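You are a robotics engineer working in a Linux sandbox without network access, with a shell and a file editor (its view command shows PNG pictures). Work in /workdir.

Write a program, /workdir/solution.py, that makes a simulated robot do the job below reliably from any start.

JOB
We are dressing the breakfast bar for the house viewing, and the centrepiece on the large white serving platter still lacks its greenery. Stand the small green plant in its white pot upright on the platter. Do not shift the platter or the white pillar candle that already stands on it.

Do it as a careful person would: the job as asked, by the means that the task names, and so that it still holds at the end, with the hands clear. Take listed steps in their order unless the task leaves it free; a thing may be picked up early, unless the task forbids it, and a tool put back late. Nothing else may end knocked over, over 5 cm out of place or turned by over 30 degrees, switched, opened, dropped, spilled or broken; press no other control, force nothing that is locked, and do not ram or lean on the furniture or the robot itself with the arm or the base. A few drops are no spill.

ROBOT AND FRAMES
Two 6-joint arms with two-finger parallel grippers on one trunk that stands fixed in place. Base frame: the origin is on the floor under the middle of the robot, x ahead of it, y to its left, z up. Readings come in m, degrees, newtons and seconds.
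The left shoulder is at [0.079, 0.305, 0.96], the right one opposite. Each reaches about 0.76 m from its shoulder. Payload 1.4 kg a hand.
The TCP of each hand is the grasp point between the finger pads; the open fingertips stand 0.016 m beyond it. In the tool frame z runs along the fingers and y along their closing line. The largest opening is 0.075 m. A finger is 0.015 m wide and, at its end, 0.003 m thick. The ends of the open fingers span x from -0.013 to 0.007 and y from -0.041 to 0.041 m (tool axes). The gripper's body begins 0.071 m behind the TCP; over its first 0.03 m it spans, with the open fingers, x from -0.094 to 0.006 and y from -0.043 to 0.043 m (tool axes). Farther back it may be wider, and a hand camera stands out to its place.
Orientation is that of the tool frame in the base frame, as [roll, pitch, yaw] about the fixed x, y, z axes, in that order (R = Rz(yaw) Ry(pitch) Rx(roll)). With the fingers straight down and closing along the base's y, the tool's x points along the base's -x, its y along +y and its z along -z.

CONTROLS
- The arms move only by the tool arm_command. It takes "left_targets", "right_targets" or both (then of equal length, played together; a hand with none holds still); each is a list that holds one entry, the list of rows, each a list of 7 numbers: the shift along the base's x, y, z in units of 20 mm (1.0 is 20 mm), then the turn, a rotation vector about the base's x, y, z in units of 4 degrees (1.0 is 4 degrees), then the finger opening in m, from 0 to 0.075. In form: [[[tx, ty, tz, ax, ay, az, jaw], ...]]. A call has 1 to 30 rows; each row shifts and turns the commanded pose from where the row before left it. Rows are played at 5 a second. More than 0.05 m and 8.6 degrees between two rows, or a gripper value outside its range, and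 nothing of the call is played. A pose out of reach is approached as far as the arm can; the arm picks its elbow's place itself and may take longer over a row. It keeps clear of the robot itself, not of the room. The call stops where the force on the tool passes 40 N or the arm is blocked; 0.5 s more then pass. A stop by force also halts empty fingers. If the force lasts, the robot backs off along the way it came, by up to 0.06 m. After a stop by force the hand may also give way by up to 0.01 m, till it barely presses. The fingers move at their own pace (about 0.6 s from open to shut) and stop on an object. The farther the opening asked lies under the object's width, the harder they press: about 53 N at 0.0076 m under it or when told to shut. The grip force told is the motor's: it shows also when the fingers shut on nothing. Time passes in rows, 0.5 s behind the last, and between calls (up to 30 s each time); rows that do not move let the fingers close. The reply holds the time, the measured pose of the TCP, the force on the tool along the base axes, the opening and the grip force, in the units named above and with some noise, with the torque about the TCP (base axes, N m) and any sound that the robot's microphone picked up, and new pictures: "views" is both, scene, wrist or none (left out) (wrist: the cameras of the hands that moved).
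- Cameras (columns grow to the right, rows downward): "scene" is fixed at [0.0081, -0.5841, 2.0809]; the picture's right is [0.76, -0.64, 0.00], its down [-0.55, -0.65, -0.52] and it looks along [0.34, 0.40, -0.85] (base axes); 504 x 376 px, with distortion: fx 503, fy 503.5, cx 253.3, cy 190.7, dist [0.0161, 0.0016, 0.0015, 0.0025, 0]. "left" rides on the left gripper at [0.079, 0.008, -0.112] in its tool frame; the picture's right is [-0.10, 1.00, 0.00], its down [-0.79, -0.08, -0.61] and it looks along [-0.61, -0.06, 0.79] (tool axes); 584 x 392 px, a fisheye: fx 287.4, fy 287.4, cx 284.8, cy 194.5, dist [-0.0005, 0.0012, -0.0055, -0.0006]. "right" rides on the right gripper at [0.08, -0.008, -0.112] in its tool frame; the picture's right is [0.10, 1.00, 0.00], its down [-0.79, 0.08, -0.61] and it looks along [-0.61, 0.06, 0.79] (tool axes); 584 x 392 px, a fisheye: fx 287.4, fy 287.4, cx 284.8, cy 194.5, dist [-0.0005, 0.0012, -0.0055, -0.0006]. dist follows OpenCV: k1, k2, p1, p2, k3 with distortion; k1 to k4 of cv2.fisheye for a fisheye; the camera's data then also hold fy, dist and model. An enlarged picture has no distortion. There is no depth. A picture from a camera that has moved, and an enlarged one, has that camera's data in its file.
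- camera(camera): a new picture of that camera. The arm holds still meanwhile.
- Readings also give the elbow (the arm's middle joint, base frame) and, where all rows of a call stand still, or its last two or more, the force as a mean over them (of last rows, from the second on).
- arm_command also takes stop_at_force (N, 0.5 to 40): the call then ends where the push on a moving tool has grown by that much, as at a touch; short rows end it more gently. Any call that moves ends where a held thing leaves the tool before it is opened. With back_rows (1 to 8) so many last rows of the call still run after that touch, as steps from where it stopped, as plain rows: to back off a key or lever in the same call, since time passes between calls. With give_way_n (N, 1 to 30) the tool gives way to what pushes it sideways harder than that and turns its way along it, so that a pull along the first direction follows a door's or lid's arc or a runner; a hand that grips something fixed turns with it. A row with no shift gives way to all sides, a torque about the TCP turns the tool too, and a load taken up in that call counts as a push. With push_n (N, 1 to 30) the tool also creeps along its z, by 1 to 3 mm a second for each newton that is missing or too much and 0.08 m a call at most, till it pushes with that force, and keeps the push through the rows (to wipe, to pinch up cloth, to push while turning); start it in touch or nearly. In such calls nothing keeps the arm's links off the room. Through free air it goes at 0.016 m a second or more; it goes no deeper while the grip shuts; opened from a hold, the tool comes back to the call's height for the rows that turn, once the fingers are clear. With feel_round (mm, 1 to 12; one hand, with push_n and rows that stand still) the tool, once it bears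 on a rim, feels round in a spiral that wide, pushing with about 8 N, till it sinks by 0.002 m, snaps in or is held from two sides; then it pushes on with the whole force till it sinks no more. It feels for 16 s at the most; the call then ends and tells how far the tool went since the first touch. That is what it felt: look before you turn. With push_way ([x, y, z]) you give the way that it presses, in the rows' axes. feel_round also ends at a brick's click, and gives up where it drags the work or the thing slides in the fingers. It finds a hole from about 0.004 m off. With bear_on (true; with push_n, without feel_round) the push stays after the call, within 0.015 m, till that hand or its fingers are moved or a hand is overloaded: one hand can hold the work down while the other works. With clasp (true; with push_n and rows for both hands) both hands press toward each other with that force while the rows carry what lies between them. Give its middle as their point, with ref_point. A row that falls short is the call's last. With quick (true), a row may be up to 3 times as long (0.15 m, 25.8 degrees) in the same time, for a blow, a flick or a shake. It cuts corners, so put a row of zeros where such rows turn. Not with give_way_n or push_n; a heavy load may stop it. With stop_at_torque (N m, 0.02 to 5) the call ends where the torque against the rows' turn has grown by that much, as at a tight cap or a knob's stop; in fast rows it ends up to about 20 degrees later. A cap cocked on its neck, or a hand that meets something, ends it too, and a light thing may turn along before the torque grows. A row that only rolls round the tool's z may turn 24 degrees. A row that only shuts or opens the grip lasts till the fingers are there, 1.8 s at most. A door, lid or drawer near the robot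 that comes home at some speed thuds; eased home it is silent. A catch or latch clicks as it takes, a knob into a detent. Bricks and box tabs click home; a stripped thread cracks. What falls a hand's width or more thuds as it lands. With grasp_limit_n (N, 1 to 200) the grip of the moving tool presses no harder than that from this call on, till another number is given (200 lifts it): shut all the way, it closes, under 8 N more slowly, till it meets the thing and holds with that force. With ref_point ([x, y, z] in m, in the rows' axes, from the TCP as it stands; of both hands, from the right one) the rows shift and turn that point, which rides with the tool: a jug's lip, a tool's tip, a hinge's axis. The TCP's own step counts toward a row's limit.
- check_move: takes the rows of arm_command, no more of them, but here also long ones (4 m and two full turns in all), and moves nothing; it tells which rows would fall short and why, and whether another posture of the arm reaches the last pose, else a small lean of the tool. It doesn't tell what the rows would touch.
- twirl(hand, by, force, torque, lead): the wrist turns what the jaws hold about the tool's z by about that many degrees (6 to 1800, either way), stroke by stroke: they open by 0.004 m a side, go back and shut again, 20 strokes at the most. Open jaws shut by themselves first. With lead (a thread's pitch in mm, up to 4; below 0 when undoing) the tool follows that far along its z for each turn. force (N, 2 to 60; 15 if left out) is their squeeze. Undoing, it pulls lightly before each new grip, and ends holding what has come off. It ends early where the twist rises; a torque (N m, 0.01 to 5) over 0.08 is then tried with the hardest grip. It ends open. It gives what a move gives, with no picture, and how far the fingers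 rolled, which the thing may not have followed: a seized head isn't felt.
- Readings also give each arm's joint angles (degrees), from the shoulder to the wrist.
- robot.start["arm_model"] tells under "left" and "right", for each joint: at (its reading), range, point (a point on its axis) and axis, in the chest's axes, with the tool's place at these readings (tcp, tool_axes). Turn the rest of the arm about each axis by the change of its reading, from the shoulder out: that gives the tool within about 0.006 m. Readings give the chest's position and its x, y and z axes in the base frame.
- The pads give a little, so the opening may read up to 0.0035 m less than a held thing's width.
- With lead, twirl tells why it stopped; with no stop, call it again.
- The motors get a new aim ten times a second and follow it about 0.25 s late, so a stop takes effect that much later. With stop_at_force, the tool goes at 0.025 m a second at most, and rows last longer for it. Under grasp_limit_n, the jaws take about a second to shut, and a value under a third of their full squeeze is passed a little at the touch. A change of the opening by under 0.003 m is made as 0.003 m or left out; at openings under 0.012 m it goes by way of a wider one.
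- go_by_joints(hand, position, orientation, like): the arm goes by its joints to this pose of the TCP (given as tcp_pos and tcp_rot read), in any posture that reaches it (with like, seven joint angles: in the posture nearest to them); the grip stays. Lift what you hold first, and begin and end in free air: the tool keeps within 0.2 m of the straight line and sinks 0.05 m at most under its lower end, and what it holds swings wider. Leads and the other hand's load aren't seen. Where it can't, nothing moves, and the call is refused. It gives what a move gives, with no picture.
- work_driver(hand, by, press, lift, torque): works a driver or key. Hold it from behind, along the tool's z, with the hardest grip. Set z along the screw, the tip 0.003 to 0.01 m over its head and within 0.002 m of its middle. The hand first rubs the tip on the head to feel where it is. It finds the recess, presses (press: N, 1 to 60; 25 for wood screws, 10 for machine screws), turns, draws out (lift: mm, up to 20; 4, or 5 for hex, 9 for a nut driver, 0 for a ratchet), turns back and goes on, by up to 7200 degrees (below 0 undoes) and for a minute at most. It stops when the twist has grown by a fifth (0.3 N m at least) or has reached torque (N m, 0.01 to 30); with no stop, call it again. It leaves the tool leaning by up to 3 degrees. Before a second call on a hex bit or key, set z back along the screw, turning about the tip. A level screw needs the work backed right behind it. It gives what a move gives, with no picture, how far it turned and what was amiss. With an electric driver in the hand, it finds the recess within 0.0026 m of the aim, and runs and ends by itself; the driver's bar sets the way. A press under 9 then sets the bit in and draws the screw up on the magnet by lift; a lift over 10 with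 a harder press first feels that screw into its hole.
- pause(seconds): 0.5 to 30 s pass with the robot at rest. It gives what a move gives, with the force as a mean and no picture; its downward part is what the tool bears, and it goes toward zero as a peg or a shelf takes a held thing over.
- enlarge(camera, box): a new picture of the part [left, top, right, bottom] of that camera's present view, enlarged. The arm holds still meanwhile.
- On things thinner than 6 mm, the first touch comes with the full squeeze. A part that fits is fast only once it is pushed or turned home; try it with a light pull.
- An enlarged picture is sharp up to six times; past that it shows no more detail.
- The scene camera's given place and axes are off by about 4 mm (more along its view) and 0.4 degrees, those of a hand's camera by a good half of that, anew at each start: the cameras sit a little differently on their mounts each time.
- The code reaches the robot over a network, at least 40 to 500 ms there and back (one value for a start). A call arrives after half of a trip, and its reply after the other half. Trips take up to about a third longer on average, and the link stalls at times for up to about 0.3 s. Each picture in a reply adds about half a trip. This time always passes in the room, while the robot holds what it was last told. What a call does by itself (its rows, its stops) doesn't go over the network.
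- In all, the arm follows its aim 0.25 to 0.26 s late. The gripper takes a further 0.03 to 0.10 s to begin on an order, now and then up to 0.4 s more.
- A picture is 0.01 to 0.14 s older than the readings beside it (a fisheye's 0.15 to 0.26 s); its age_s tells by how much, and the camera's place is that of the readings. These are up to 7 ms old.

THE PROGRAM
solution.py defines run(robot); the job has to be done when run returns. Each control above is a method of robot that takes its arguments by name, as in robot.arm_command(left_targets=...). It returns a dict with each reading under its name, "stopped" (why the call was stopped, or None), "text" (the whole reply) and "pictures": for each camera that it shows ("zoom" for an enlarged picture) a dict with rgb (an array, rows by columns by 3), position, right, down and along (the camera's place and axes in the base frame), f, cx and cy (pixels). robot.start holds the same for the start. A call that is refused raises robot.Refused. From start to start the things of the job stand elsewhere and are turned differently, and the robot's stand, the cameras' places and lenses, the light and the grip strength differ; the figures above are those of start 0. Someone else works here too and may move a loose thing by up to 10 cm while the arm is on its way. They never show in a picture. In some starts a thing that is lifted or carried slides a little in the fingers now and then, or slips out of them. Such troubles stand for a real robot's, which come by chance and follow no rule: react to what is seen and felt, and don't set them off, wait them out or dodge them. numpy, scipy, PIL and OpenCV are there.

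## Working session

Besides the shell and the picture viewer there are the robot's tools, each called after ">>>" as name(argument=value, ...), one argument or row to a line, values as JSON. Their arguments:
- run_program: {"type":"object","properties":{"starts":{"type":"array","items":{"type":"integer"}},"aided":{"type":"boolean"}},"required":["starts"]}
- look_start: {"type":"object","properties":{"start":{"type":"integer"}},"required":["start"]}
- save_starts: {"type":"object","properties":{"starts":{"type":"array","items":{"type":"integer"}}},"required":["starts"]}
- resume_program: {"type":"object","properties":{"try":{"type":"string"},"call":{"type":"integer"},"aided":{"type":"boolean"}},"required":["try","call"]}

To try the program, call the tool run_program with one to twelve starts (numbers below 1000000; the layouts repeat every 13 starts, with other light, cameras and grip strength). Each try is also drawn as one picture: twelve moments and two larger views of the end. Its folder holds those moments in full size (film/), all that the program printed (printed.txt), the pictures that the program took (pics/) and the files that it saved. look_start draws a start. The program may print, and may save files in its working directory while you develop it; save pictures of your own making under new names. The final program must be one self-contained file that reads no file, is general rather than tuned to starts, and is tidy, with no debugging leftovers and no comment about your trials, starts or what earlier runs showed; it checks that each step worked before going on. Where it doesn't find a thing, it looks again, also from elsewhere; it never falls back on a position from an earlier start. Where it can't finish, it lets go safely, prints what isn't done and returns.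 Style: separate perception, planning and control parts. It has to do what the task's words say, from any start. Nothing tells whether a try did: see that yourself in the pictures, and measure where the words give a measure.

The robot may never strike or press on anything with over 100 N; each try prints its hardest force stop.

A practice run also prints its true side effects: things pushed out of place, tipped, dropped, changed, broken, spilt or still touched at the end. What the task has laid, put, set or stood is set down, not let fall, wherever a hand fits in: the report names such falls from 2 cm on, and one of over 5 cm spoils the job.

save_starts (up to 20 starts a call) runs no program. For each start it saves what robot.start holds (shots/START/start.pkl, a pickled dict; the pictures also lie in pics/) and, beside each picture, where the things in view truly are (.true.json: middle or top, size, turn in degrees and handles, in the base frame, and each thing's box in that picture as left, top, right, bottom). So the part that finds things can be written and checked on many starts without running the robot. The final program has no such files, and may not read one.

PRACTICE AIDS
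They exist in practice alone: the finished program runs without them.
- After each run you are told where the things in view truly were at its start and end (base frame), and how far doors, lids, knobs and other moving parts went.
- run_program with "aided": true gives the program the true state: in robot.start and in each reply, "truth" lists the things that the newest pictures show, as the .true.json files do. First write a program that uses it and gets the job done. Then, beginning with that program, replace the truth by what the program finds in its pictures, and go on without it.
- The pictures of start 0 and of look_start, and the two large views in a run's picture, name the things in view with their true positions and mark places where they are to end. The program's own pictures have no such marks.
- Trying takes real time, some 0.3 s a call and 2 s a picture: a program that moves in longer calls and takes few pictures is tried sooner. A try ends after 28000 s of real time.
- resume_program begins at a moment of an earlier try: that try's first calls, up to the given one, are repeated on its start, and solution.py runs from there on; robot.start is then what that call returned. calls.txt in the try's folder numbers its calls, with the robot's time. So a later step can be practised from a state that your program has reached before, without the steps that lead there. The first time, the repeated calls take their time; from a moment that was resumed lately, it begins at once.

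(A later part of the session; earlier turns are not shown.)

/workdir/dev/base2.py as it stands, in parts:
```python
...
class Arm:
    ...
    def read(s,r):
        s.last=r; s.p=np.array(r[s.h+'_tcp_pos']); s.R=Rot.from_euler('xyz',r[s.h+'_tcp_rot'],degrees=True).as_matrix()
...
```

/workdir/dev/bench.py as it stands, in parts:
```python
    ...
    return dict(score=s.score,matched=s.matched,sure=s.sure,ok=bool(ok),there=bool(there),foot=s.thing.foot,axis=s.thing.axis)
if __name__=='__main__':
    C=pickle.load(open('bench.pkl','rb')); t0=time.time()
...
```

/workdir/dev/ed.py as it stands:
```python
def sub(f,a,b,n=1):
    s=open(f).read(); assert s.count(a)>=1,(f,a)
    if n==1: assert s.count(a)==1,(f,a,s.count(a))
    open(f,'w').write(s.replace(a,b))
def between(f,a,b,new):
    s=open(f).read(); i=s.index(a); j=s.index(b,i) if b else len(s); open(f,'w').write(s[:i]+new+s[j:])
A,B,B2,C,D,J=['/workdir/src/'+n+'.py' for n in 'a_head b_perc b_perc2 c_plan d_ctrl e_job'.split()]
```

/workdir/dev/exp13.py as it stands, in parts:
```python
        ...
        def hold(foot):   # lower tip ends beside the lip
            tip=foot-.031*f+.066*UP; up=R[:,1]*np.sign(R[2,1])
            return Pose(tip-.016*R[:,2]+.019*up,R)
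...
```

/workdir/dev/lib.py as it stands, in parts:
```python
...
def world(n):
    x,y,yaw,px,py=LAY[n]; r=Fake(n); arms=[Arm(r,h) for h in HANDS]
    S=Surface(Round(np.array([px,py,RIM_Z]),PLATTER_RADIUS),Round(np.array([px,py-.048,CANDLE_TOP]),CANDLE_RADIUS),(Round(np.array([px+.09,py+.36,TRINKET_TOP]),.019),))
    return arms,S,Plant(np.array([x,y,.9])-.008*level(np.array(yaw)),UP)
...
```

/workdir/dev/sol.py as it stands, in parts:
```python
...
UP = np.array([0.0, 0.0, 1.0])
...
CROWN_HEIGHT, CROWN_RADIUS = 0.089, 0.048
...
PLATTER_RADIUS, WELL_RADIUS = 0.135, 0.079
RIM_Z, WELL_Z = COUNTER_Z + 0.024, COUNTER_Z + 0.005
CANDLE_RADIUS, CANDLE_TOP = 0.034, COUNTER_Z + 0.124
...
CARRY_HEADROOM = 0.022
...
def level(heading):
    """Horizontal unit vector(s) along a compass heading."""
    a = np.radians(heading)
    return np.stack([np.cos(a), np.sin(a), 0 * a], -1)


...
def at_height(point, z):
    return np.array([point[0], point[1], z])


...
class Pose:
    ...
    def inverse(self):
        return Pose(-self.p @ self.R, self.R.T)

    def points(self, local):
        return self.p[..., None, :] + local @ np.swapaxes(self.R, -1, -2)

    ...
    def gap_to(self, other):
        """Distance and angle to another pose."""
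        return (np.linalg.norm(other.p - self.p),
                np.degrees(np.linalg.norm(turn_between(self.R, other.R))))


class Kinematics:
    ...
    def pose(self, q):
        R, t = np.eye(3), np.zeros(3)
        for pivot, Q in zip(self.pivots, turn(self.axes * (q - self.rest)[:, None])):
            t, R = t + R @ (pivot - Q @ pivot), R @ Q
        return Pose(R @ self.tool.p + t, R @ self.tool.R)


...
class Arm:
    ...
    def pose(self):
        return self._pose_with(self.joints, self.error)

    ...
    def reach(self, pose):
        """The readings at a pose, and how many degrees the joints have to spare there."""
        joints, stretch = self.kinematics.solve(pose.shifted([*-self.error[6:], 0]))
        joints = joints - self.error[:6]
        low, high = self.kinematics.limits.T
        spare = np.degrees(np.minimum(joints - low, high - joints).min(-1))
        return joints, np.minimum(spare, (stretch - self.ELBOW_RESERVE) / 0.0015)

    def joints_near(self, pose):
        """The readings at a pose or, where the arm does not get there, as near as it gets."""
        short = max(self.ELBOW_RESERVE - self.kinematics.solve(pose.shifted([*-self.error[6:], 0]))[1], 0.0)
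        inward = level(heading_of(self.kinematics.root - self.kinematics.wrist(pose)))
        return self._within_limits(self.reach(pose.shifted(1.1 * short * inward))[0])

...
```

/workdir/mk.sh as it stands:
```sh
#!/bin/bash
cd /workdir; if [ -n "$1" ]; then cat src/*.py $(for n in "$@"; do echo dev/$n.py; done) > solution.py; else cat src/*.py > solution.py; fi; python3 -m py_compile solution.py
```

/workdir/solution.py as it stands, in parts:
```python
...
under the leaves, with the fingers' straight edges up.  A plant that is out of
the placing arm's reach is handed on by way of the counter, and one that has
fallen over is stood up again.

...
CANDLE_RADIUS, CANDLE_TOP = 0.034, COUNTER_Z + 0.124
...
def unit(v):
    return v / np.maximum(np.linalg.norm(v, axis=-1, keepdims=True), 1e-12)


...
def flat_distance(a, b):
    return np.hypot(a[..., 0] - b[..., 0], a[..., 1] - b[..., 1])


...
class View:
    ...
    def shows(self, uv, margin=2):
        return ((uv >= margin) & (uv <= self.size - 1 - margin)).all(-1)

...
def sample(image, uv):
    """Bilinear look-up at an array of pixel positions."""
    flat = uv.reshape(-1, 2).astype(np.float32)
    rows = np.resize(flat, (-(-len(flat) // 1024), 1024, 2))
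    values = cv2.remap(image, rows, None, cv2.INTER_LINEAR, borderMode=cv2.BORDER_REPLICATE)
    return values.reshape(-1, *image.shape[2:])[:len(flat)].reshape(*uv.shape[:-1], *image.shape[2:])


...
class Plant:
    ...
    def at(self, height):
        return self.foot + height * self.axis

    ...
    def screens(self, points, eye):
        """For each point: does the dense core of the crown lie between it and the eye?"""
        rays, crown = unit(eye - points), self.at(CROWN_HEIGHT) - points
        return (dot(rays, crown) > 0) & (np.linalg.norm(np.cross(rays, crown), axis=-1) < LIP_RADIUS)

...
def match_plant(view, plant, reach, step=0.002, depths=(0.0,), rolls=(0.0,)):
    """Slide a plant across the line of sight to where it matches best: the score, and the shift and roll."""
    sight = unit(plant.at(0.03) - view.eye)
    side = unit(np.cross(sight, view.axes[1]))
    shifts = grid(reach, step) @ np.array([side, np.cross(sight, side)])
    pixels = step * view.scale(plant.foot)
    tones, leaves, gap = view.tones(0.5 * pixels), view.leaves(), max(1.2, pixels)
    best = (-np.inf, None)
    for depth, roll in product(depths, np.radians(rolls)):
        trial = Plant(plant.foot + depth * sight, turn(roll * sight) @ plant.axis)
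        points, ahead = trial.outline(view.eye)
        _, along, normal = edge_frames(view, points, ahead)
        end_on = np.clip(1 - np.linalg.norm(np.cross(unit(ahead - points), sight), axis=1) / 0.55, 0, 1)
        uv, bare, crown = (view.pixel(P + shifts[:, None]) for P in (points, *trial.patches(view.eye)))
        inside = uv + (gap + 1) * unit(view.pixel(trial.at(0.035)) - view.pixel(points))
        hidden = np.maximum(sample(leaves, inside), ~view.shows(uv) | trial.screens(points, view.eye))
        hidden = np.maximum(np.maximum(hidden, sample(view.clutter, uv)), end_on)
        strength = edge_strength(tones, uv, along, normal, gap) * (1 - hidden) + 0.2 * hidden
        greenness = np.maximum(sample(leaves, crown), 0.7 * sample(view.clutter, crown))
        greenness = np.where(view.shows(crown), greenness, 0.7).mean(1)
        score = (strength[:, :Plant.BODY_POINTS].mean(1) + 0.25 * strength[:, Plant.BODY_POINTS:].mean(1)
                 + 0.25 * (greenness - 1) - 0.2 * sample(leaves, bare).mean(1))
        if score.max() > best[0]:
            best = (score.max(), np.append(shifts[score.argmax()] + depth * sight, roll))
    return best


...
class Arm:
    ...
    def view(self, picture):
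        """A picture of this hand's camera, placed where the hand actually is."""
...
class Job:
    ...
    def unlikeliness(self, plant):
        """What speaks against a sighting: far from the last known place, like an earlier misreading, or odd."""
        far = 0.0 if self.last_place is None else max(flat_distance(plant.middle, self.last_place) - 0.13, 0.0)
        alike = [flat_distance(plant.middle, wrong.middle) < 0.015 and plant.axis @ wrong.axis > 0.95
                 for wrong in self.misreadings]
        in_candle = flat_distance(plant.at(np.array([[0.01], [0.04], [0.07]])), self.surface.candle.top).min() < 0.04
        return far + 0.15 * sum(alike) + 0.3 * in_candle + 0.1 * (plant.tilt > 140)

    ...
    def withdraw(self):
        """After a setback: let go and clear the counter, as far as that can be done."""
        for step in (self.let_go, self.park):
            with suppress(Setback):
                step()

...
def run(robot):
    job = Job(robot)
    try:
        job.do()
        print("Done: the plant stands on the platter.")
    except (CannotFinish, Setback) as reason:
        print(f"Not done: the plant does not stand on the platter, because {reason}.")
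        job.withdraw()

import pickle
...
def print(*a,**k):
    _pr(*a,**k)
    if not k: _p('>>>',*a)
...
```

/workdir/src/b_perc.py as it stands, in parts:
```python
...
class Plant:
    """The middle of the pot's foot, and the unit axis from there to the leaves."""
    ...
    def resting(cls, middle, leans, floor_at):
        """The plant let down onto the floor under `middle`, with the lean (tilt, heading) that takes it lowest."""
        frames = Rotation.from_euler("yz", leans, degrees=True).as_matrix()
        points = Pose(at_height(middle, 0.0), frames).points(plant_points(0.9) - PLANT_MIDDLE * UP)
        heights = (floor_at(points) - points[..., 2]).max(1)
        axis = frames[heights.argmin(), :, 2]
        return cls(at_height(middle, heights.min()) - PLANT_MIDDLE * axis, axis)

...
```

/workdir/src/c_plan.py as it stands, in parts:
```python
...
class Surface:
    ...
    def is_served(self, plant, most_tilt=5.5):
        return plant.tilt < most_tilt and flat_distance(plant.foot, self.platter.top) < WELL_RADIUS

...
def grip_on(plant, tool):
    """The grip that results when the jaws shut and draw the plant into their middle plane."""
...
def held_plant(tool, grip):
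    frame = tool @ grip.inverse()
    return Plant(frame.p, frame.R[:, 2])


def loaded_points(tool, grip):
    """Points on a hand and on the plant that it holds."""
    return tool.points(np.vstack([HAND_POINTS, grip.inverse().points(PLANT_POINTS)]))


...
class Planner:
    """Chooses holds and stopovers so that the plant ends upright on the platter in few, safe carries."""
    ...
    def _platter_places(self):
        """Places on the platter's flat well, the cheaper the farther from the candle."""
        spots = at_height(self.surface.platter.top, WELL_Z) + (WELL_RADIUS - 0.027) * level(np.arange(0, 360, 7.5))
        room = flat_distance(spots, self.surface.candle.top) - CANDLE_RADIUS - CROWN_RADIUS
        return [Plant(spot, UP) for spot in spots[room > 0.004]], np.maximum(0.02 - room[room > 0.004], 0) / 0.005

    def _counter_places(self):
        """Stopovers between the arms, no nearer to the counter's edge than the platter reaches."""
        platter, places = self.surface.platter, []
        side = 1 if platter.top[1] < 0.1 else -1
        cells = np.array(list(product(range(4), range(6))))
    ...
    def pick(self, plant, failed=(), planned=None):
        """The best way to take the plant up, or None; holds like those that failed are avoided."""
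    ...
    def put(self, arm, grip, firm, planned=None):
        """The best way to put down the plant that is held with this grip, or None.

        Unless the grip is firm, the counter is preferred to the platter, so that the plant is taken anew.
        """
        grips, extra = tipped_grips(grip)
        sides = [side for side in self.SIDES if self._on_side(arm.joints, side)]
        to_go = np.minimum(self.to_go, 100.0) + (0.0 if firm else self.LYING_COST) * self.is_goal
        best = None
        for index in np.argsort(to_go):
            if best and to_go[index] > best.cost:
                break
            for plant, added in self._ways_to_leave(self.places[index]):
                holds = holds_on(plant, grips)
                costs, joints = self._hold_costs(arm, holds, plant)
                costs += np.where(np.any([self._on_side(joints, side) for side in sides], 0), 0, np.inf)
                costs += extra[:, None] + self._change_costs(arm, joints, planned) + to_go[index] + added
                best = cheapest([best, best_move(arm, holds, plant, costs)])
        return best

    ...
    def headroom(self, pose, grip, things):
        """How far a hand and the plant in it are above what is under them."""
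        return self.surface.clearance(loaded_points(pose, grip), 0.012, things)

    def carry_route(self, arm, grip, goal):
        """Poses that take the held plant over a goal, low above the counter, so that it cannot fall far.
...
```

```bash
cd /workdir/dev; PYTHONPATH=. python3 - <<'EOF'
from ed import *
sub(A,'''the placing arm's reach is handed on by way of the counter, and one that has
fallen over is stood up again.''','''the placing arm's reach is handed on by way of the counter, one that neither
hand can take is first drawn nearer by its leaves, and one that has fallen over
is stood up again.''')
sub(J,'''        """What speaks against a sighting: far from the last known place, like an earlier misreading, or odd."""
''','''        """What speaks against a sighting, as a deduction from its score."""
''')
sub(J,'''        in_candle = flat_distance(plant.at(np.array([[0.01], [0.04], [0.07]])), self.surface.candle.top).min() < 0.04
        return far + 0.15 * sum(alike) + 0.3 * in_candle + 0.1 * (plant.tilt > 140)''','''        pot = np.linspace(plant.at(0.01), plant.at(0.07), 3)
        in_candle = flat_distance(pot, self.surface.candle.top).min() < CANDLE_RADIUS + 0.006
        upside_down = plant.tilt > 140
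        return far + 0.15 * sum(alike) + 0.3 * in_candle + 0.1 * upside_down''')
sub(J,'''because {reason}.")
        job.withdraw()''','''because {reason}.")
    finally:
        job.withdraw()''')
sub(J,'''        """After a setback: let go and clear the counter, as far as that can be done."""''','''        """Let go and clear the counter, as far as that can be done."""''')
sub(B,'''        end_on = np.clip(1 - np.linalg.norm(np.cross(unit(ahead - points), sight), axis=1) / 0.55, 0, 1)
''','')
sub(B,'''        hidden = np.maximum(sample(leaves, inside), ~view.shows(uv) | trial.screens(points, view.eye))
        hidden = np.maximum(np.maximum(hidden, sample(view.clutter, uv)), end_on)
''','''        end_on = np.clip(1 - np.linalg.norm(np.cross(unit(ahead - points), sight), axis=1) / 0.55, 0, 1)
        unseen = np.maximum(~view.shows(uv) | trial.screens(points, view.eye), end_on)
        hidden = np.max([unseen, sample(leaves, inside), sample(view.clutter, uv)], 0)
''')
EOF
cd ..; ./mk.sh; python3 -m pyflakes solution.py 2>&1 | head; awk 'length>120{print FILENAME": "FNR}' solution.py; python3 - <<'EOF'
import ast,re
s=open('/workdir/solution.py').read(); t=ast.parse(s)
names=set()
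for n in ast.walk(t):
    if isinstance(n,(ast.FunctionDef,ast.ClassDef)): names.add(n.name)
    if isinstance(n,ast.Name) and isinstance(n.ctx,ast.Store): names.add(n.id)
    if isinstance(n,ast.Attribute) and isinstance(n.ctx,ast.Store): names.add(n.attr)
    if isinstance(n,ast.arg): names.add(n.arg)
print('used once:',[n for n in names if len(re.findall(r'\b'+n+r'\b',s))<2])
print([l.strip() for l in s.splitlines() if re.search(r'open\(|truth|pickle|imwrite|print\(|sleep',l)])
EOF
wc -l solution.py; md5sum solution.py; cp -r src bak/src_ctx9
```

```text
python3.13: No module named pyflakes
used once: ['_eye', '__getitem__', '__matmul__', 'run']
['print(f"Trying again: {setback}.")', 'print("Done: the plant stands on the platter.")', 'print(f"Not done: the plant does not stand on the platter, because {reason}.")']
1673 solution.py
7ffd36e4a944adcbe65f7f3db384b56e  solution.py
```

>>> run_program(
  starts=[2000,2001,2002,2003,2004,2005,2006,2007,2008,2009,2010,2011],
)

```text
start 2000: the program ran to its end; ended at 209 s after 112 calls; force stops 0; side effects: none; picture: runs/065_start2000/film.png
truly, at the start (base frame, m): small pot plant middle [0.515, 0.202, 0.955], turned -106.0 degrees; serving platter middle [0.57, -0.17, 0.912], turned -90.0 degrees; pillar candle middle [0.57, -0.218, 0.964], turned -90.0 degrees; coaster middle [0.66, 0.31, 0.903], turned -90.0 degrees; tealight middle [0.66, 0.19, 0.908], turned -90.0 degrees; teaspoon middle [0.715, 0.46, 0.907], turned -82.0 degrees; bar cupboard right door middle [0.388, 0.194, 0.492], turned to 0.0 degrees (shut 0.0, open 92.0)
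truly, at the end (base frame, m): small pot plant middle [0.542, -0.124, 0.96], turned -103.0 degrees; serving platter middle [0.57, -0.17, 0.912], turned -90.0 degrees; pillar candle middle [0.57, -0.218, 0.964], turned -90.0 degrees
truly, parts that move: bar cupboard right door turns from 0 (shut) to 92 (open) degrees: 0 at the start, 0 to 0 on the way, 0 at the end
Done: the plant stands on the platter.

start 2001: the program ran to its end; ended at 99 s after 54 calls; force stops 0; side effects: none; picture: runs/065_start2001/film.png
truly, at the start (base frame, m): small pot plant middle [0.542, 0.068, 0.955], turned -18.0 degrees; serving platter middle [0.57, -0.27, 0.912], turned -90.0 degrees; pillar candle middle [0.57, -0.318, 0.964], turned -90.0 degrees; coaster middle [0.66, 0.21, 0.903], turned -90.0 degrees; teaspoon middle [0.715, 0.36, 0.907], turned -82.0 degrees; bar cupboard left door middle [0.388, 0.544, 0.492], turned to 0.0 degrees (shut 0.0, open 92.0)
truly, at the end (base frame, m): small pot plant middle [0.566, -0.225, 0.96], turned -54.0 degrees; serving platter middle [0.57, -0.27, 0.912], turned -90.0 degrees; pillar candle middle [0.57, -0.318, 0.964], turned -90.0 degrees
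truly, parts that move: bar cupboard left door turns from 0 (shut) to 92 (open) degrees: 0 at the start, 0 to 0 on the way, 0 at the end
Done: the plant stands on the platter.

start 2002: the program ran to its end; ended at 143 s after 60 calls; force stops 0; side effects: none; picture: runs/065_start2002/film.png
truly, at the start (base frame, m): small pot plant middle [0.641, 0.074, 0.955], turned 164.0 degrees; serving platter middle [0.57, -0.17, 0.912], turned -90.0 degrees; pillar candle middle [0.57, -0.218, 0.964], turned -90.0 degrees; coaster middle [0.66, 0.31, 0.903], turned -90.0 degrees; tealight middle [0.66, 0.19, 0.908], turned -90.0 degrees; teaspoon middle [0.715, 0.46, 0.907], turned -82.0 degrees; bar cupboard right door middle [0.388, 0.194, 0.492], turned to 0.0 degrees (shut 0.0, open 92.0)
truly, at the end (base frame, m): small pot plant middle [0.539, -0.131, 0.96], turned 152.0 degrees; serving platter middle [0.57, -0.17, 0.912], turned -90.0 degrees; pillar candle middle [0.567, -0.22, 0.964], turned -84.0 degrees
truly, parts that move: bar cupboard right door turns from 0 (shut) to 92 (open) degrees: 0 at the start, 0 to 0 on the way, 0 at the end
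Trying again: the plant is not where it was seen.
Done: the plant stands on the platter.

start 2003: the program ran to its end; ended at 101 s after 56 calls; force stops 0; side effects: none; picture: runs/065_start2003/film.png
truly, at the start (base frame, m): small pot plant middle [0.669, 0.183, 0.955], turned -171.0 degrees; serving platter middle [0.57, -0.07, 0.912], turned -90.0 degrees; pillar candle middle [0.57, -0.118, 0.964], turned -90.0 degrees; coaster middle [0.66, 0.41, 0.903], turned -90.0 degrees; tealight middle [0.66, 0.29, 0.908], turned -90.0 degrees; bar cupboard right door middle [0.388, 0.294, 0.492], turned to 0.0 degrees (shut 0.0, open 92.0)
truly, at the end (base frame, m): small pot plant middle [0.546, -0.029, 0.96], turned 165.0 degrees; serving platter middle [0.57, -0.07, 0.912], turned -90.0 degrees; pillar candle middle [0.57, -0.118, 0.964], turned -90.0 degrees
truly, parts that move: bar cupboard right door turns from 0 (shut) to 92 (open) degrees: 0 at the start, 0 to 0 on the way, 0 at the end
Done: the plant stands on the platter.

start 2004: the program ran to its end; ended at 100 s after 50 calls; force stops 0; side effects: none; picture: runs/065_start2004/film.png
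truly, at the start (base frame, m): small pot plant middle [0.42, 0.138, 0.955], turned -64.0 degrees; serving platter middle [0.52, -0.12, 0.912], turned -90.0 degrees; pillar candle middle [0.52, -0.168, 0.964], turned -90.0 degrees; tealight middle [0.61, 0.24, 0.908], turned -90.0 degrees; coaster middle [0.61, 0.36, 0.903], turned -90.0 degrees; teaspoon middle [0.665, 0.51, 0.907], turned -82.0 degrees
truly, at the end (base frame, m): small pot plant middle [0.508, -0.08, 0.96], turned -68.0 degrees; serving platter middle [0.52, -0.12, 0.912], turned -90.0 degrees; pillar candle middle [0.52, -0.168, 0.964], turned -90.0 degrees; coaster middle [0.61, 0.36, 0.903], turned -90.0 degrees; tealight middle [0.61, 0.24, 0.908], turned -90.0 degrees; teaspoon middle [0.665, 0.51, 0.907], turned -82.0 degrees
Done: the plant stands on the platter.

start 2005: the program ran to its end; ended at 186 s after 92 calls; force stops 0; side effects: none; picture: runs/065_start2005/film.png
truly, at the start (base frame, m): small pot plant middle [0.443, 0.053, 0.955], turned -173.0 degrees; serving platter middle [0.57, -0.22, 0.912], turned -90.0 degrees; pillar candle middle [0.57, -0.268, 0.964], turned -90.0 degrees; coaster middle [0.66, 0.26, 0.903], turned -90.0 degrees; teaspoon middle [0.715, 0.41, 0.907], turned -82.0 degrees; tealight middle [0.66, 0.14, 0.908], turned -90.0 degrees
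truly, at the end (base frame, m): small pot plant middle [0.541, -0.155, 0.96], turned 109.0 degrees; serving platter middle [0.57, -0.22, 0.912], turned -90.0 degrees; pillar candle middle [0.57, -0.268, 0.964], turned -90.0 degrees
truly, parts that move: bar cupboard right door turns from 0 (shut) to 92 (open) degrees: 0 at the start, 0 to 0 on the way, 0 at the end
Trying again: the plant is not where it was seen.
Done: the plant stands on the platter.

start 2006: the program ran to its end; ended at 113 s after 52 calls; force stops 0; side effects: none; picture: runs/065_start2006/film.png
truly, at the start (base frame, m): small pot plant middle [0.488, 0.301, 0.955], turned -138.0 degrees; serving platter middle [0.57, -0.07, 0.912], turned -90.0 degrees; pillar candle middle [0.57, -0.118, 0.964], turned -90.0 degrees; coaster middle [0.66, 0.41, 0.903], turned -90.0 degrees; bar cupboard left door middle [0.388, 0.744, 0.492], turned to 0.0 degrees (shut 0.0, open 92.0)
truly, at the end (base frame, m): small pot plant middle [0.538, -0.026, 0.96], turned -165.0 degrees; serving platter middle [0.57, -0.07, 0.912], turned -90.0 degrees; pillar candle middle [0.57, -0.118, 0.964], turned -90.0 degrees
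truly, parts that move: bar cupboard left door turns from 0 (shut) to 92 (open) degrees: 0 at the start, 0 to 0 on the way, 0 at the end
Done: the plant stands on the platter.

start 2007: the program ran to its end; ended at 130 s after 68 calls; force stops 0; side effects: none; picture: runs/065_start2007/film.png
truly, at the start (base frame, m): small pot plant middle [0.479, 0.115, 0.955], turned 0.0 degrees; serving platter middle [0.57, -0.17, 0.912], turned -90.0 degrees; pillar candle middle [0.57, -0.218, 0.964], turned -90.0 degrees; coaster middle [0.66, 0.31, 0.903], turned -90.0 degrees; tealight middle [0.66, 0.19, 0.908], turned -90.0 degrees; teaspoon middle [0.715, 0.46, 0.907], turned -82.0 degrees; bar cupboard right door middle [0.388, 0.194, 0.492], turned to 0.0 degrees (shut 0.0, open 92.0)
truly, at the end (base frame, m): small pot plant middle [0.554, -0.11, 0.96], turned 83.0 degrees; serving platter middle [0.57, -0.17, 0.912], turned -90.0 degrees; pillar candle middle [0.57, -0.218, 0.964], turned -90.0 degrees
truly, parts that move: bar cupboard right door turns from 0 (shut) to 92 (open) degrees: 0 at the start, 0 to 0 on the way, 0 at the end
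Trying again: the plant has moved.
Done: the plant stands on the platter.

start 2008: the program ran to its end; ended at 138 s after 80 calls; force stops 0; side effects: none; picture: runs/065_start2008/film.png
truly, at the start (base frame, m): small pot plant middle [0.548, 0.048, 0.955], turned 170.0 degrees; serving platter middle [0.52, -0.22, 0.912], turned -90.0 degrees; pillar candle middle [0.52, -0.268, 0.964], turned -90.0 degrees; coaster middle [0.61, 0.26, 0.903], turned -90.0 degrees; tealight middle [0.61, 0.14, 0.908], turned -90.0 degrees; teaspoon middle [0.665, 0.41, 0.907], turned -82.0 degrees
truly, at the end (base frame, m): small pot plant middle [0.504, -0.171, 0.96], turned 144.0 degrees; serving platter middle [0.52, -0.22, 0.912], turned -90.0 degrees; pillar candle middle [0.52, -0.268, 0.964], turned -90.0 degrees; coaster middle [0.61, 0.26, 0.903], turned -90.0 degrees; teaspoon middle [0.665, 0.41, 0.907], turned -82.0 degrees
Done: the plant stands on the platter.

start 2009: the program ran to its end; ended at 151 s after 76 calls; force stops 0; side effects: none; picture: runs/065_start2009/film.png
truly, at the start (base frame, m): small pot plant middle [0.547, 0.161, 0.955], turned 84.0 degrees; serving platter middle [0.57, -0.17, 0.912], turned -90.0 degrees; pillar candle middle [0.57, -0.218, 0.964], turned -90.0 degrees; tealight middle [0.66, 0.19, 0.908], turned -90.0 degrees; coaster middle [0.66, 0.31, 0.903], turned -90.0 degrees; bar cupboard right door middle [0.388, 0.194, 0.492], turned to 0.0 degrees (shut 0.0, open 92.0)
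truly, at the end (base frame, m): small pot plant middle [0.564, -0.111, 0.96], turned 69.0 degrees; serving platter middle [0.57, -0.17, 0.912], turned -90.0 degrees; pillar candle middle [0.57, -0.218, 0.964], turned -90.0 degrees; coaster middle [0.66, 0.31, 0.903], turned -90.0 degrees; tealight middle [0.66, 0.19, 0.908], turned -90.0 degrees
truly, parts that move: bar cupboard right door turns from 0 (shut) to 92 (open) degrees: 0 at the start, 0 to 0 on the way, 0 at the end
Done: the plant stands on the platter.

start 2010: the program ran to its end; ended at 80 s after 44 calls; force stops 0; side effects: none; picture: runs/065_start2010/film.png
truly, at the start (base frame, m): small pot plant middle [0.481, 0.025, 0.955], turned -147.0 degrees; serving platter middle [0.57, -0.22, 0.912], turned -90.0 degrees; pillar candle middle [0.57, -0.268, 0.964], turned -90.0 degrees; coaster middle [0.66, 0.26, 0.903], turned -90.0 degrees; teaspoon middle [0.715, 0.41, 0.907], turned -82.0 degrees; tealight middle [0.66, 0.14, 0.908], turned -90.0 degrees
truly, at the end (base frame, m): small pot plant middle [0.551, -0.18, 0.96], turned -161.0 degrees; serving platter middle [0.57, -0.22, 0.912], turned -90.0 degrees; pillar candle middle [0.57, -0.268, 0.964], turned -90.0 degrees
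Done: the plant stands on the platter.

start 2011: the program ran to its end; ended at 124 s after 55 calls; force stops 0; side effects: none; picture: runs/065_start2011/film.png
truly, at the start (base frame, m): small pot plant middle [0.472, 0.019, 0.955], turned -92.0 degrees; serving platter middle [0.57, -0.27, 0.912], turned -90.0 degrees; pillar candle middle [0.57, -0.318, 0.964], turned -90.0 degrees; coaster middle [0.66, 0.21, 0.903], turned -90.0 degrees; teaspoon middle [0.715, 0.36, 0.907], turned -82.0 degrees; bar cupboard left door middle [0.388, 0.544, 0.492], turned to 0.0 degrees (shut 0.0, open 92.0)
truly, at the end (base frame, m): small pot plant middle [0.542, -0.227, 0.96], turned -122.0 degrees; serving platter middle [0.57, -0.27, 0.912], turned -90.0 degrees; pillar candle middle [0.57, -0.318, 0.964], turned -90.0 degrees
truly, parts that move: bar cupboard left door turns from 0 (shut) to 92 (open) degrees: 0 at the start, 0 to 0 on the way, 0 at the end
Trying again: the plant is not where it was seen.
Done: the plant stands on the platter.
```

View /workdir/runs/065_start2002/film.png

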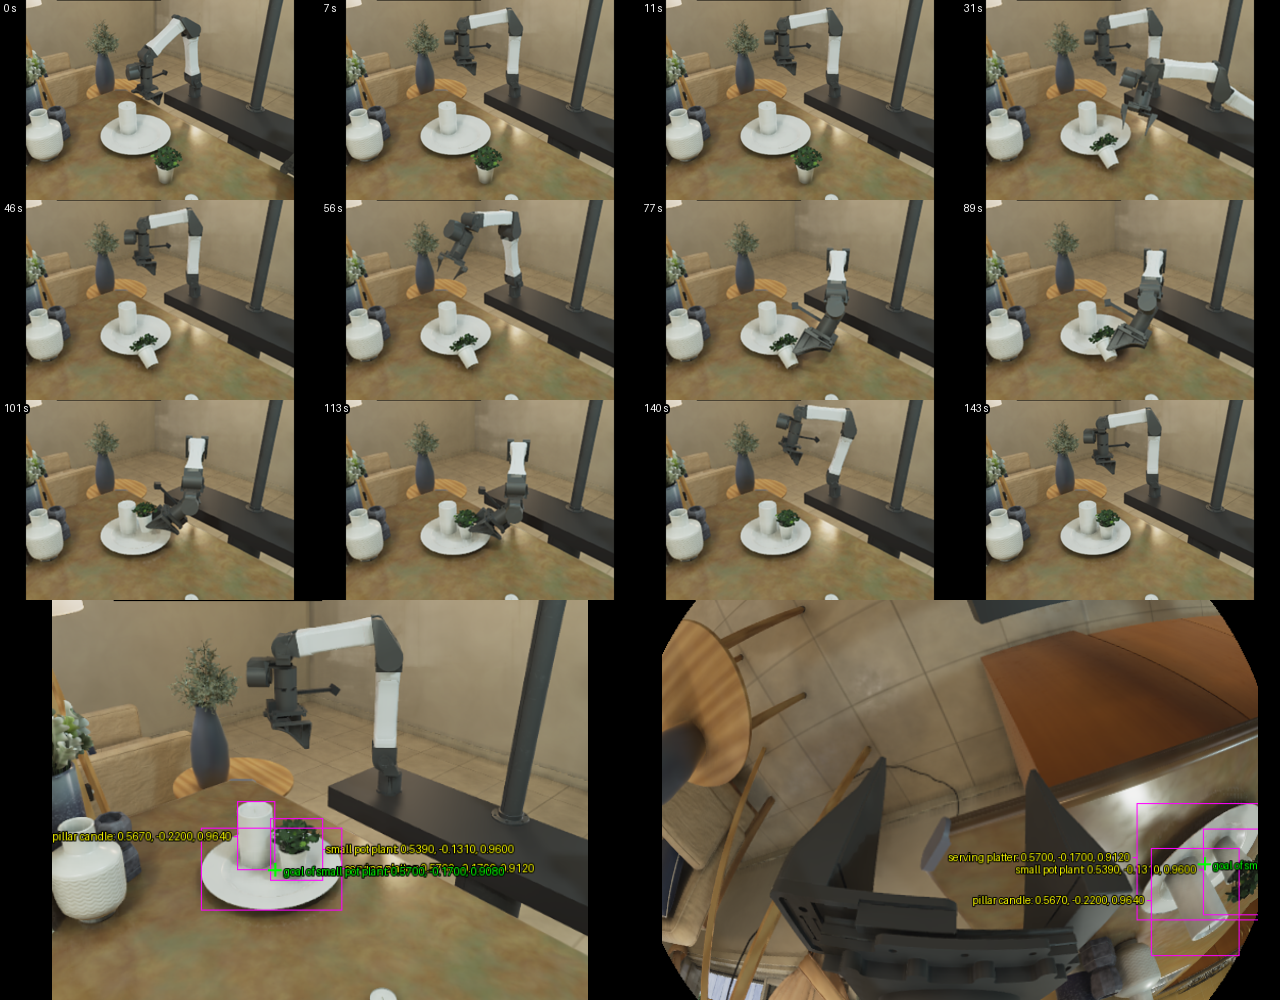

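```bash
cd /workdir; cp solution.py bak/solution_065.py; ./mk.sh trace
```

```text
(no output)
```

>>> run_program(
  starts=[2002,2000],
  aided=true,
)

```text
start 2002: the program ran to its end; ended at 341 s after 119 calls; force stops 0; side effects: none; picture: runs/066_start2002/film.png
truly, at the start (base frame, m): small pot plant middle [0.641, 0.074, 0.955], turned 164.0 degrees; serving platter middle [0.57, -0.17, 0.912], turned -90.0 degrees; pillar candle middle [0.57, -0.218, 0.964], turned -90.0 degrees; coaster middle [0.66, 0.31, 0.903], turned -90.0 degrees; tealight middle [0.66, 0.19, 0.908], turned -90.0 degrees; teaspoon middle [0.715, 0.46, 0.907], turned -82.0 degrees; bar cupboard right door middle [0.388, 0.194, 0.492], turned to 0.0 degrees (shut 0.0, open 92.0)
truly, at the end (base frame, m): small pot plant middle [0.538, -0.13, 0.96], turned -175.0 degrees; serving platter middle [0.57, -0.17, 0.912], turned -90.0 degrees; pillar candle middle [0.57, -0.218, 0.964], turned -90.0 degrees
truly, parts that move: bar cupboard right door turns from 0 (shut) to 92 (open) degrees: 0 at the start, 0 to 0 on the way, 0 at the end
Trying again: the plant is not where it was seen.
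Trying again: the plant is not where it was seen.
Trying again: the plant is not where it was seen.
Trying again: the plant is not where it was seen.
Done: the plant stands on the platter.

start 2000: the program ran to its end; ended at 221 s after 115 calls; force stops 0; side effects: none; picture: runs/066_start2000/film.png
truly, at the start (base frame, m): small pot plant middle [0.515, 0.202, 0.955], turned -106.0 degrees; serving platter middle [0.57, -0.17, 0.912], turned -90.0 degrees; pillar candle middle [0.57, -0.218, 0.964], turned -90.0 degrees; coaster middle [0.66, 0.31, 0.903], turned -90.0 degrees; tealight middle [0.66, 0.19, 0.908], turned -90.0 degrees; teaspoon middle [0.715, 0.46, 0.907], turned -82.0 degrees; bar cupboard right door middle [0.388, 0.194, 0.492], turned to 0.0 degrees (shut 0.0, open 92.0)
truly, at the end (base frame, m): small pot plant middle [0.546, -0.122, 0.96], turned -88.0 degrees; serving platter middle [0.57, -0.17, 0.912], turned -90.0 degrees; pillar candle middle [0.57, -0.218, 0.964], turned -90.0 degrees
truly, parts that move: bar cupboard right door turns from 0 (shut) to 92 (open) degrees: 0 at the start, 0 to 0 on the way, 0 at the end
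Trying again: the plant is not where it was seen.
Trying again: stopped in row 6 (left hand): the held thing left the tool; the commanded pose is now the measured one.
Done: the plant stands on the platter.
```

```bash
cd /workdir/dev; cat > t25.py <<'EOF'
from lib import *
import multiprocessing as mp
def sim(args):
    n,=args
    arms,S,pl0=world(n); P=Planner(arms,S); out=[]
    rng=np.random.default_rng(n)
    for k in range(14):
        mid=pl0.foot+.1*level(np.array(rng.uniform(0,360))); 
        if k%2: mid=at_height(S.platter.top,.9)+.17*level(np.array(rng.uniform(60,150)))
        if mid[0]<.4: continue
        hd=rng.uniform(-150,-30)
        pl=Plant.resting(mid,[(t,hd) for t in range(52,112,2)],S.floor) if k>2 else Plant(at_height(mid,.9),UP)
        for a in arms: a.joints=a.reach(a.home)[0]
        m=P.pick(pl)
        if not m or not m.is_firm: continue
        a=m.arm; a.joints=a.reach(m.hold)[0]; g=grip_on(pl,a.pose); mv=None; near=1; high=0; legs=0
        for legs in range(30):
            mv=P.put(a,g,True,mv)
            if mv is None or not S.is_served(mv.plant): break
            way=P.carry_route(a,g,mv.hold)
            if flat_distance(a.pose.p,mv.hold.p)<.015 and a.pose.gap_to(mv.hold)[1]<10: break
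            w=way[:1] if P.headroom(a.pose,g,())<CARRY_HEADROOM/2 else way[:min(8,len(way)-3)] if len(way)>6 else way
            for p in w:
                X=loaded_points(p,g); near=min(near,flat_distance(X[X[:,2]<CANDLE_TOP],S.candle.top).min(initial=1)-CANDLE_RADIUS); high=max(high,P.headroom(p,g,()))
            a.joints=a.joints_near(w[-1])
        if mv and S.is_served(mv.plant):
            X=loaded_points(mv.hold,g); end=flat_distance(X[X[:,2]<CANDLE_TOP],S.candle.top).min()-CANDLE_RADIUS
            out.append('%s t%.0f:%.0f/%.0f h%.0f n%d'%(a.hand[0],pl.tilt,near*1e3,end*1e3,high*1e3,legs))
    return '%d  '%n+' | '.join(out)
if __name__=='__main__':
    with mp.Pool(2) as p: print(*p.map(sim,[(n,) for n in (0,1,2,6,9,10)]),sep='\n')
EOF
time python3 t25.py
```

```text
0  r t0:5/6 h35 n3 | r t56:-3/-2 h34 n4 | r t60:-1/1 h31 n5 | r t58:-1/1 h41 n4 | r t58:-3/-2 h43 n4 | r t58:-3/-2 h40 n4 | r t62:-0/1 h37 n4 | r t56:-3/-2 h35 n4
1  l t0:10/9 h38 n4 | r t0:1/2 h42 n3 | l t0:10/9 h40 n5 | l t72:6/5 h28 n4 | r t76:2/5 h25 n5 | l t74:6/5 h35 n5 | l t58:6/5 h40 n4 | l t64:7/7 h34 n4 | r t58:-3/-2 h39 n4 | l t74:12/11 h41 n4 | r t56:1/2 h35 n4
2  l t0:10/9 h36 n6 | l t0:10/9 h43 n4 | r t0:2/4 h42 n4 | r t56:0/2 h34 n4 | r t58:1/2 h35 n4 | l t58:14/11 h39 n4 | l t60:10/11 h35 n5 | l t74:13/1 h36 n4 | l t56:14/11 h34 n4
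6  r t0:2/3 h37 n4 | r t0:2/3 h41 n3 | r t0:2/3 h39 n4 | r t72:2/3 h31 n6 | r t74:-0/1 h35 n5 | r t60:8/2 h30 n4 | r t74:1/2 h34 n5 | r t58:2/3 h37 n4 | r t56:2/3 h38 n4 | r t58:2/3 h38 n4
9  r t0:2/3 h37 n4 | r t0:2/3 h42 n4 | r t0:2/3 h36 n4 | r t58:2/3 h41 n4 | r t74:2/2 h35 n5 | r t60:2/3 h27 n4 | r t74:-1/-1 h32 n5 | r t58:2/2 h36 n4 | r t74:2/2 h35 n5 | r t56:2/3 h38 n4 | r t56:-1/-1 h37 n4
10  r t62:-5/-4 h33 n5 | r t72:2/4 h32 n5 | r t58:0/2 h40 n4 | r t74:-8/-8 h37 n6 | r t60:0/2 h35 n4 | r t62:1/2 h33 n4 | r t60:-5/-4 h36 n5
real	1m32.354s
user	2m55.869s
sys	0m3.092s
```

```bash
cd /workdir/dev; PYTHONPATH=. python3 - <<'EOF'
from ed import *
sub(C,'''        """Places on the platter's flat well, the cheaper the farther from the candle."""
        spots = at_height(self.surface.platter.top, WELL_Z) + (WELL_RADIUS - 0.027) * level(np.arange(0, 360, 7.5))
        room = flat_distance(spots, self.surface.candle.top) - CANDLE_RADIUS - CROWN_RADIUS
        return [Plant(spot, UP) for spot in spots[room > 0.004]], np.maximum(0.02 - room[room > 0.004], 0) / 0.005
''','''        """Places on the platter's flat well, the cheaper the farther from the candle."""
        spots = at_height(self.surface.platter.top, WELL_Z) + (WELL_RADIUS - 0.027) * level(np.arange(0, 360, 7.5))
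        spots = spots[self._room_for_leaves(spots) > 0.004]
        return [Plant(spot, UP) for spot in spots], np.maximum(0.02 - self._room_for_leaves(spots), 0) / 0.005

    def _room_for_leaves(self, crowns):
        """The gap between the candle and the leaves of a crown at each of these points."""
        return flat_distance(crowns, self.surface.candle.top) - CANDLE_RADIUS - CROWN_RADIUS
''')
sub(C,'''        best = None
        for index in np.argsort(to_go):''','''        crown, best = grip.inverse().points(CROWN_HEIGHT * UP[None]), None
        for index in np.argsort(to_go):''')
sub(C,'''                costs += extra[:, None] + self._change''','''                costs += np.maximum(0.016 - self._room_for_leaves(holds.points(crown)[..., 0, :]), 0) / 0.002
                costs += extra[:, None] + self._change''')
sub('t25.py',"'%s t%.0f:%.0f/%.0f h%.0f n%d'%(a.hand[0],pl.tilt,near*1e3,end*1e3,high*1e3,legs)","'%s t%.0f:%.0f/%.0f s%.0f a%.0f d%.0f'%(a.hand[0],pl.tilt,near*1e3,end*1e3,a.reach(mv.hold)[1],held_plant(mv.hold,g).tilt,1e3*(held_plant(mv.hold,g).foot[2]-WELL_Z))")
EOF
python3 t25.py; git diff --no-index --stat ../bak/src_ctx9 ../src | tail -1; cp ../src/c_plan.py /tmp/c_new.py; cp ../bak/src_ctx9/c_plan.py ../src/c_plan.py; python3 t25.py; cp /tmp/c_new.py ../src/c_plan.py
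```

```text
0  r t0:14/15 s9 a5 d2 | r t56:10/11 s8 a7 d8 | r t60:12/13 s8 a5 d12 | r t58:13/13 s8 a5 d12 | r t58:10/11 s8 a7 d8 | r t58:10/11 s8 a7 d8 | r t62:14/15 s8 a5 d12 | r t56:10/11 s8 a7 d8
1  l t0:16/14 s6 a4 d7 | r t0:11/11 s10 a0 d10 | l t0:16/14 s6 a4 d7 | l t72:16/14 s5 a4 d11 | r t76:8/9 s4 a7 d5 | l t74:16/14 s5 a4 d11 | l t58:16/14 s5 a4 d11 | l t64:14/14 s4 a4 d11 | r t58:7/8 s2 a10 d9 | l t74:16/14 s5 a4 d11 | r t56:9/10 s3 a7 d12
2  l t0:10/9 s7 a5 d5 | l t0:15/14 s8 a4 d4 | r t0:9/10 s14 a7 d2 | r t56:10/11 s13 a7 d12 | r t58:9/10 s14 a7 d5 | l t58:14/11 s7 a5 d12 | l t60:10/11 s8 a5 d12 | l t56:14/11 s8 a5 d12
6  r t0:9/11 s13 a5 d5 | r t0:9/11 s13 a5 d5 | r t0:9/11 s13 a5 d5 | r t72:5/12 s16 a7 d5 | r t74:9/11 s16 a7 d12 | r t60:8/8 s13 a5 d12 | r t74:9/11 s10 a7 d12 | r t58:8/11 s13 a5 d8 | r t56:8/11 s13 a5 d8 | r t58:8/11 s13 a5 d8
9  r t0:9/10 s12 a5 d5 | r t0:9/10 s12 a5 d5 | r t0:9/10 s12 a5 d5 | r t58:9/10 s12 a5 d8 | r t74:11/10 s11 a5 d12 | r t60:9/10 s12 a5 d8 | r t74:10/10 s12 a5 d12 | r t58:7/7 s11 a7 d12 | r t74:8/7 s11 a7 d12 | r t56:14/10 s12 a5 d8 | r t56:11/10 s12 a5 d12
10  r t62:14/13 s9 a5 d12 | r t72:9/11 s10 a5 d8 | r t58:14/13 s9 a5 d12 | r t74:11/11 s8 a5 d12 | r t60:8/13 s9 a5 d12 | r t62:13/13 s9 a5 d12 | r t60:7/9 s9 a7 d12
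0  r t0:5/6 s15 a3 d1 | r t56:-3/-2 s14 a9 d3 | r t60:-1/1 s15 a6 d8 | r t58:-1/1 s15 a6 d8 | r t58:-3/-2 s14 a9 d3 | r t58:-3/-2 s14 a9 d3 | r t62:-0/1 s15 a6 d5 | r t56:-3/-2 s14 a9 d3
1  l t0:10/9 s5 a5 d2 | r t0:1/2 s10 a6 d2 | l t0:10/9 s5 a5 d2 | l t72:6/5 s5 a7 d5 | r t76:2/5 s8 a6 d5 | l t74:6/5 s5 a7 d5 | l t58:6/5 s5 a7 d5 | l t64:7/7 s5 a7 d8 | r t58:-3/-2 s10 a6 d8 | l t74:12/11 s6 a5 d8 | r t56:1/2 s10 a6 d8
2  l t0:10/9 s7 a5 d5 | l t0:10/9 s8 a5 d2 | r t0:2/4 s15 a6 d2 | r t56:0/2 s21 a6 d8 | r t58:1/2 s20 a6 d5 | l t58:14/11 s7 a5 d12 | l t60:10/11 s8 a5 d12 | l t74:13/1 s7 a10 d9 | l t56:14/11 s8 a5 d12
6  r t0:2/3 s23 a6 d2 | r t0:2/3 s23 a6 d2 | r t0:2/3 s23 a6 d2 | r t72:2/3 s22 a6 d5 | r t74:-0/1 s25 a6 d8 | r t60:8/2 s24 a6 d8 | r t74:1/2 s24 a6 d8 | r t58:2/3 s23 a6 d5 | r t56:2/3 s23 a6 d5 | r t58:2/3 s23 a6 d5
9  r t0:2/3 s17 a6 d2 | r t0:2/3 s11 a6 d2 | r t0:2/3 s17 a6 d2 | r t58:2/3 s17 a6 d5 | r t74:2/2 s17 a6 d8 | r t60:2/3 s17 a6 d5 | r t74:-1/-1 s16 a9 d3 | r t58:2/2 s17 a6 d12 | r t74:2/2 s17 a6 d12 | r t56:2/3 s17 a6 d5 | r t56:-1/-1 s16 a9 d3
10  r t62:-5/-4 s15 a9 d3 | r t72:2/4 s10 a6 d5 | r t58:0/2 s15 a6 d5 | r t74:-8/-8 s15 a9 d3 | r t60:0/2 s15 a6 d5 | r t62:1/2 s15 a6 d5 | r t60:-5/-4 s15 a6 d8bash: git: command not found
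```

```bash
cd /workdir; ls; diff -r src bak/src_ctx9; cat mk.sh; cat dev/sum.sh
```

```text
__pycache__
bak
dev
mk.sh
pics
runs
shots
solution.py
src
start0
diff -r src/c_plan.py bak/src_ctx9/c_plan.py
237,242c237,238
<         spots = spots[self._room_for_leaves(spots) > 0.004]
<         return [Plant(spot, UP) for spot in spots], np.maximum(0.02 - self._room_for_leaves(spots), 0) / 0.005
< 
<     def _room_for_leaves(self, crowns):
<         """The gap between the candle and the leaves of a crown at each of these points."""
<         return flat_distance(crowns, self.surface.candle.top) - CANDLE_RADIUS - CROWN_RADIUS
---
>         room = flat_distance(spots, self.surface.candle.top) - CANDLE_RADIUS - CROWN_RADIUS
>         return [Plant(spot, UP) for spot in spots[room > 0.004]], np.maximum(0.02 - room[room > 0.004], 0) / 0.005
340c336
<         crown, best = grip.inverse().points(CROWN_HEIGHT * UP[None]), None
---
>         best = None
348d343
<                 costs += np.maximum(0.016 - self._room_for_leaves(holds.points(crown)[..., 0, :]), 0) / 0.002
#!/bin/bash
cd /workdir; if [ -n "$1" ]; then cat src/*.py $(for n in "$@"; do echo dev/$n.py; done) > solution.py; else cat src/*.py > solution.py; fi; python3 -m py_compile solution.py
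#!/bin/bash
# short digest of a run's traces
for d in /workdir/runs/$1_start*; do echo "== $(basename $d)"; grep -E "SHORT|MOVED|>>>|release|FAIL|rake" $d/trace.txt | sed -e 's/stopped in row.*held thing left.*/LEFT TOOL/' -e 's/Trying again: //' | cut -c1-170; done
```

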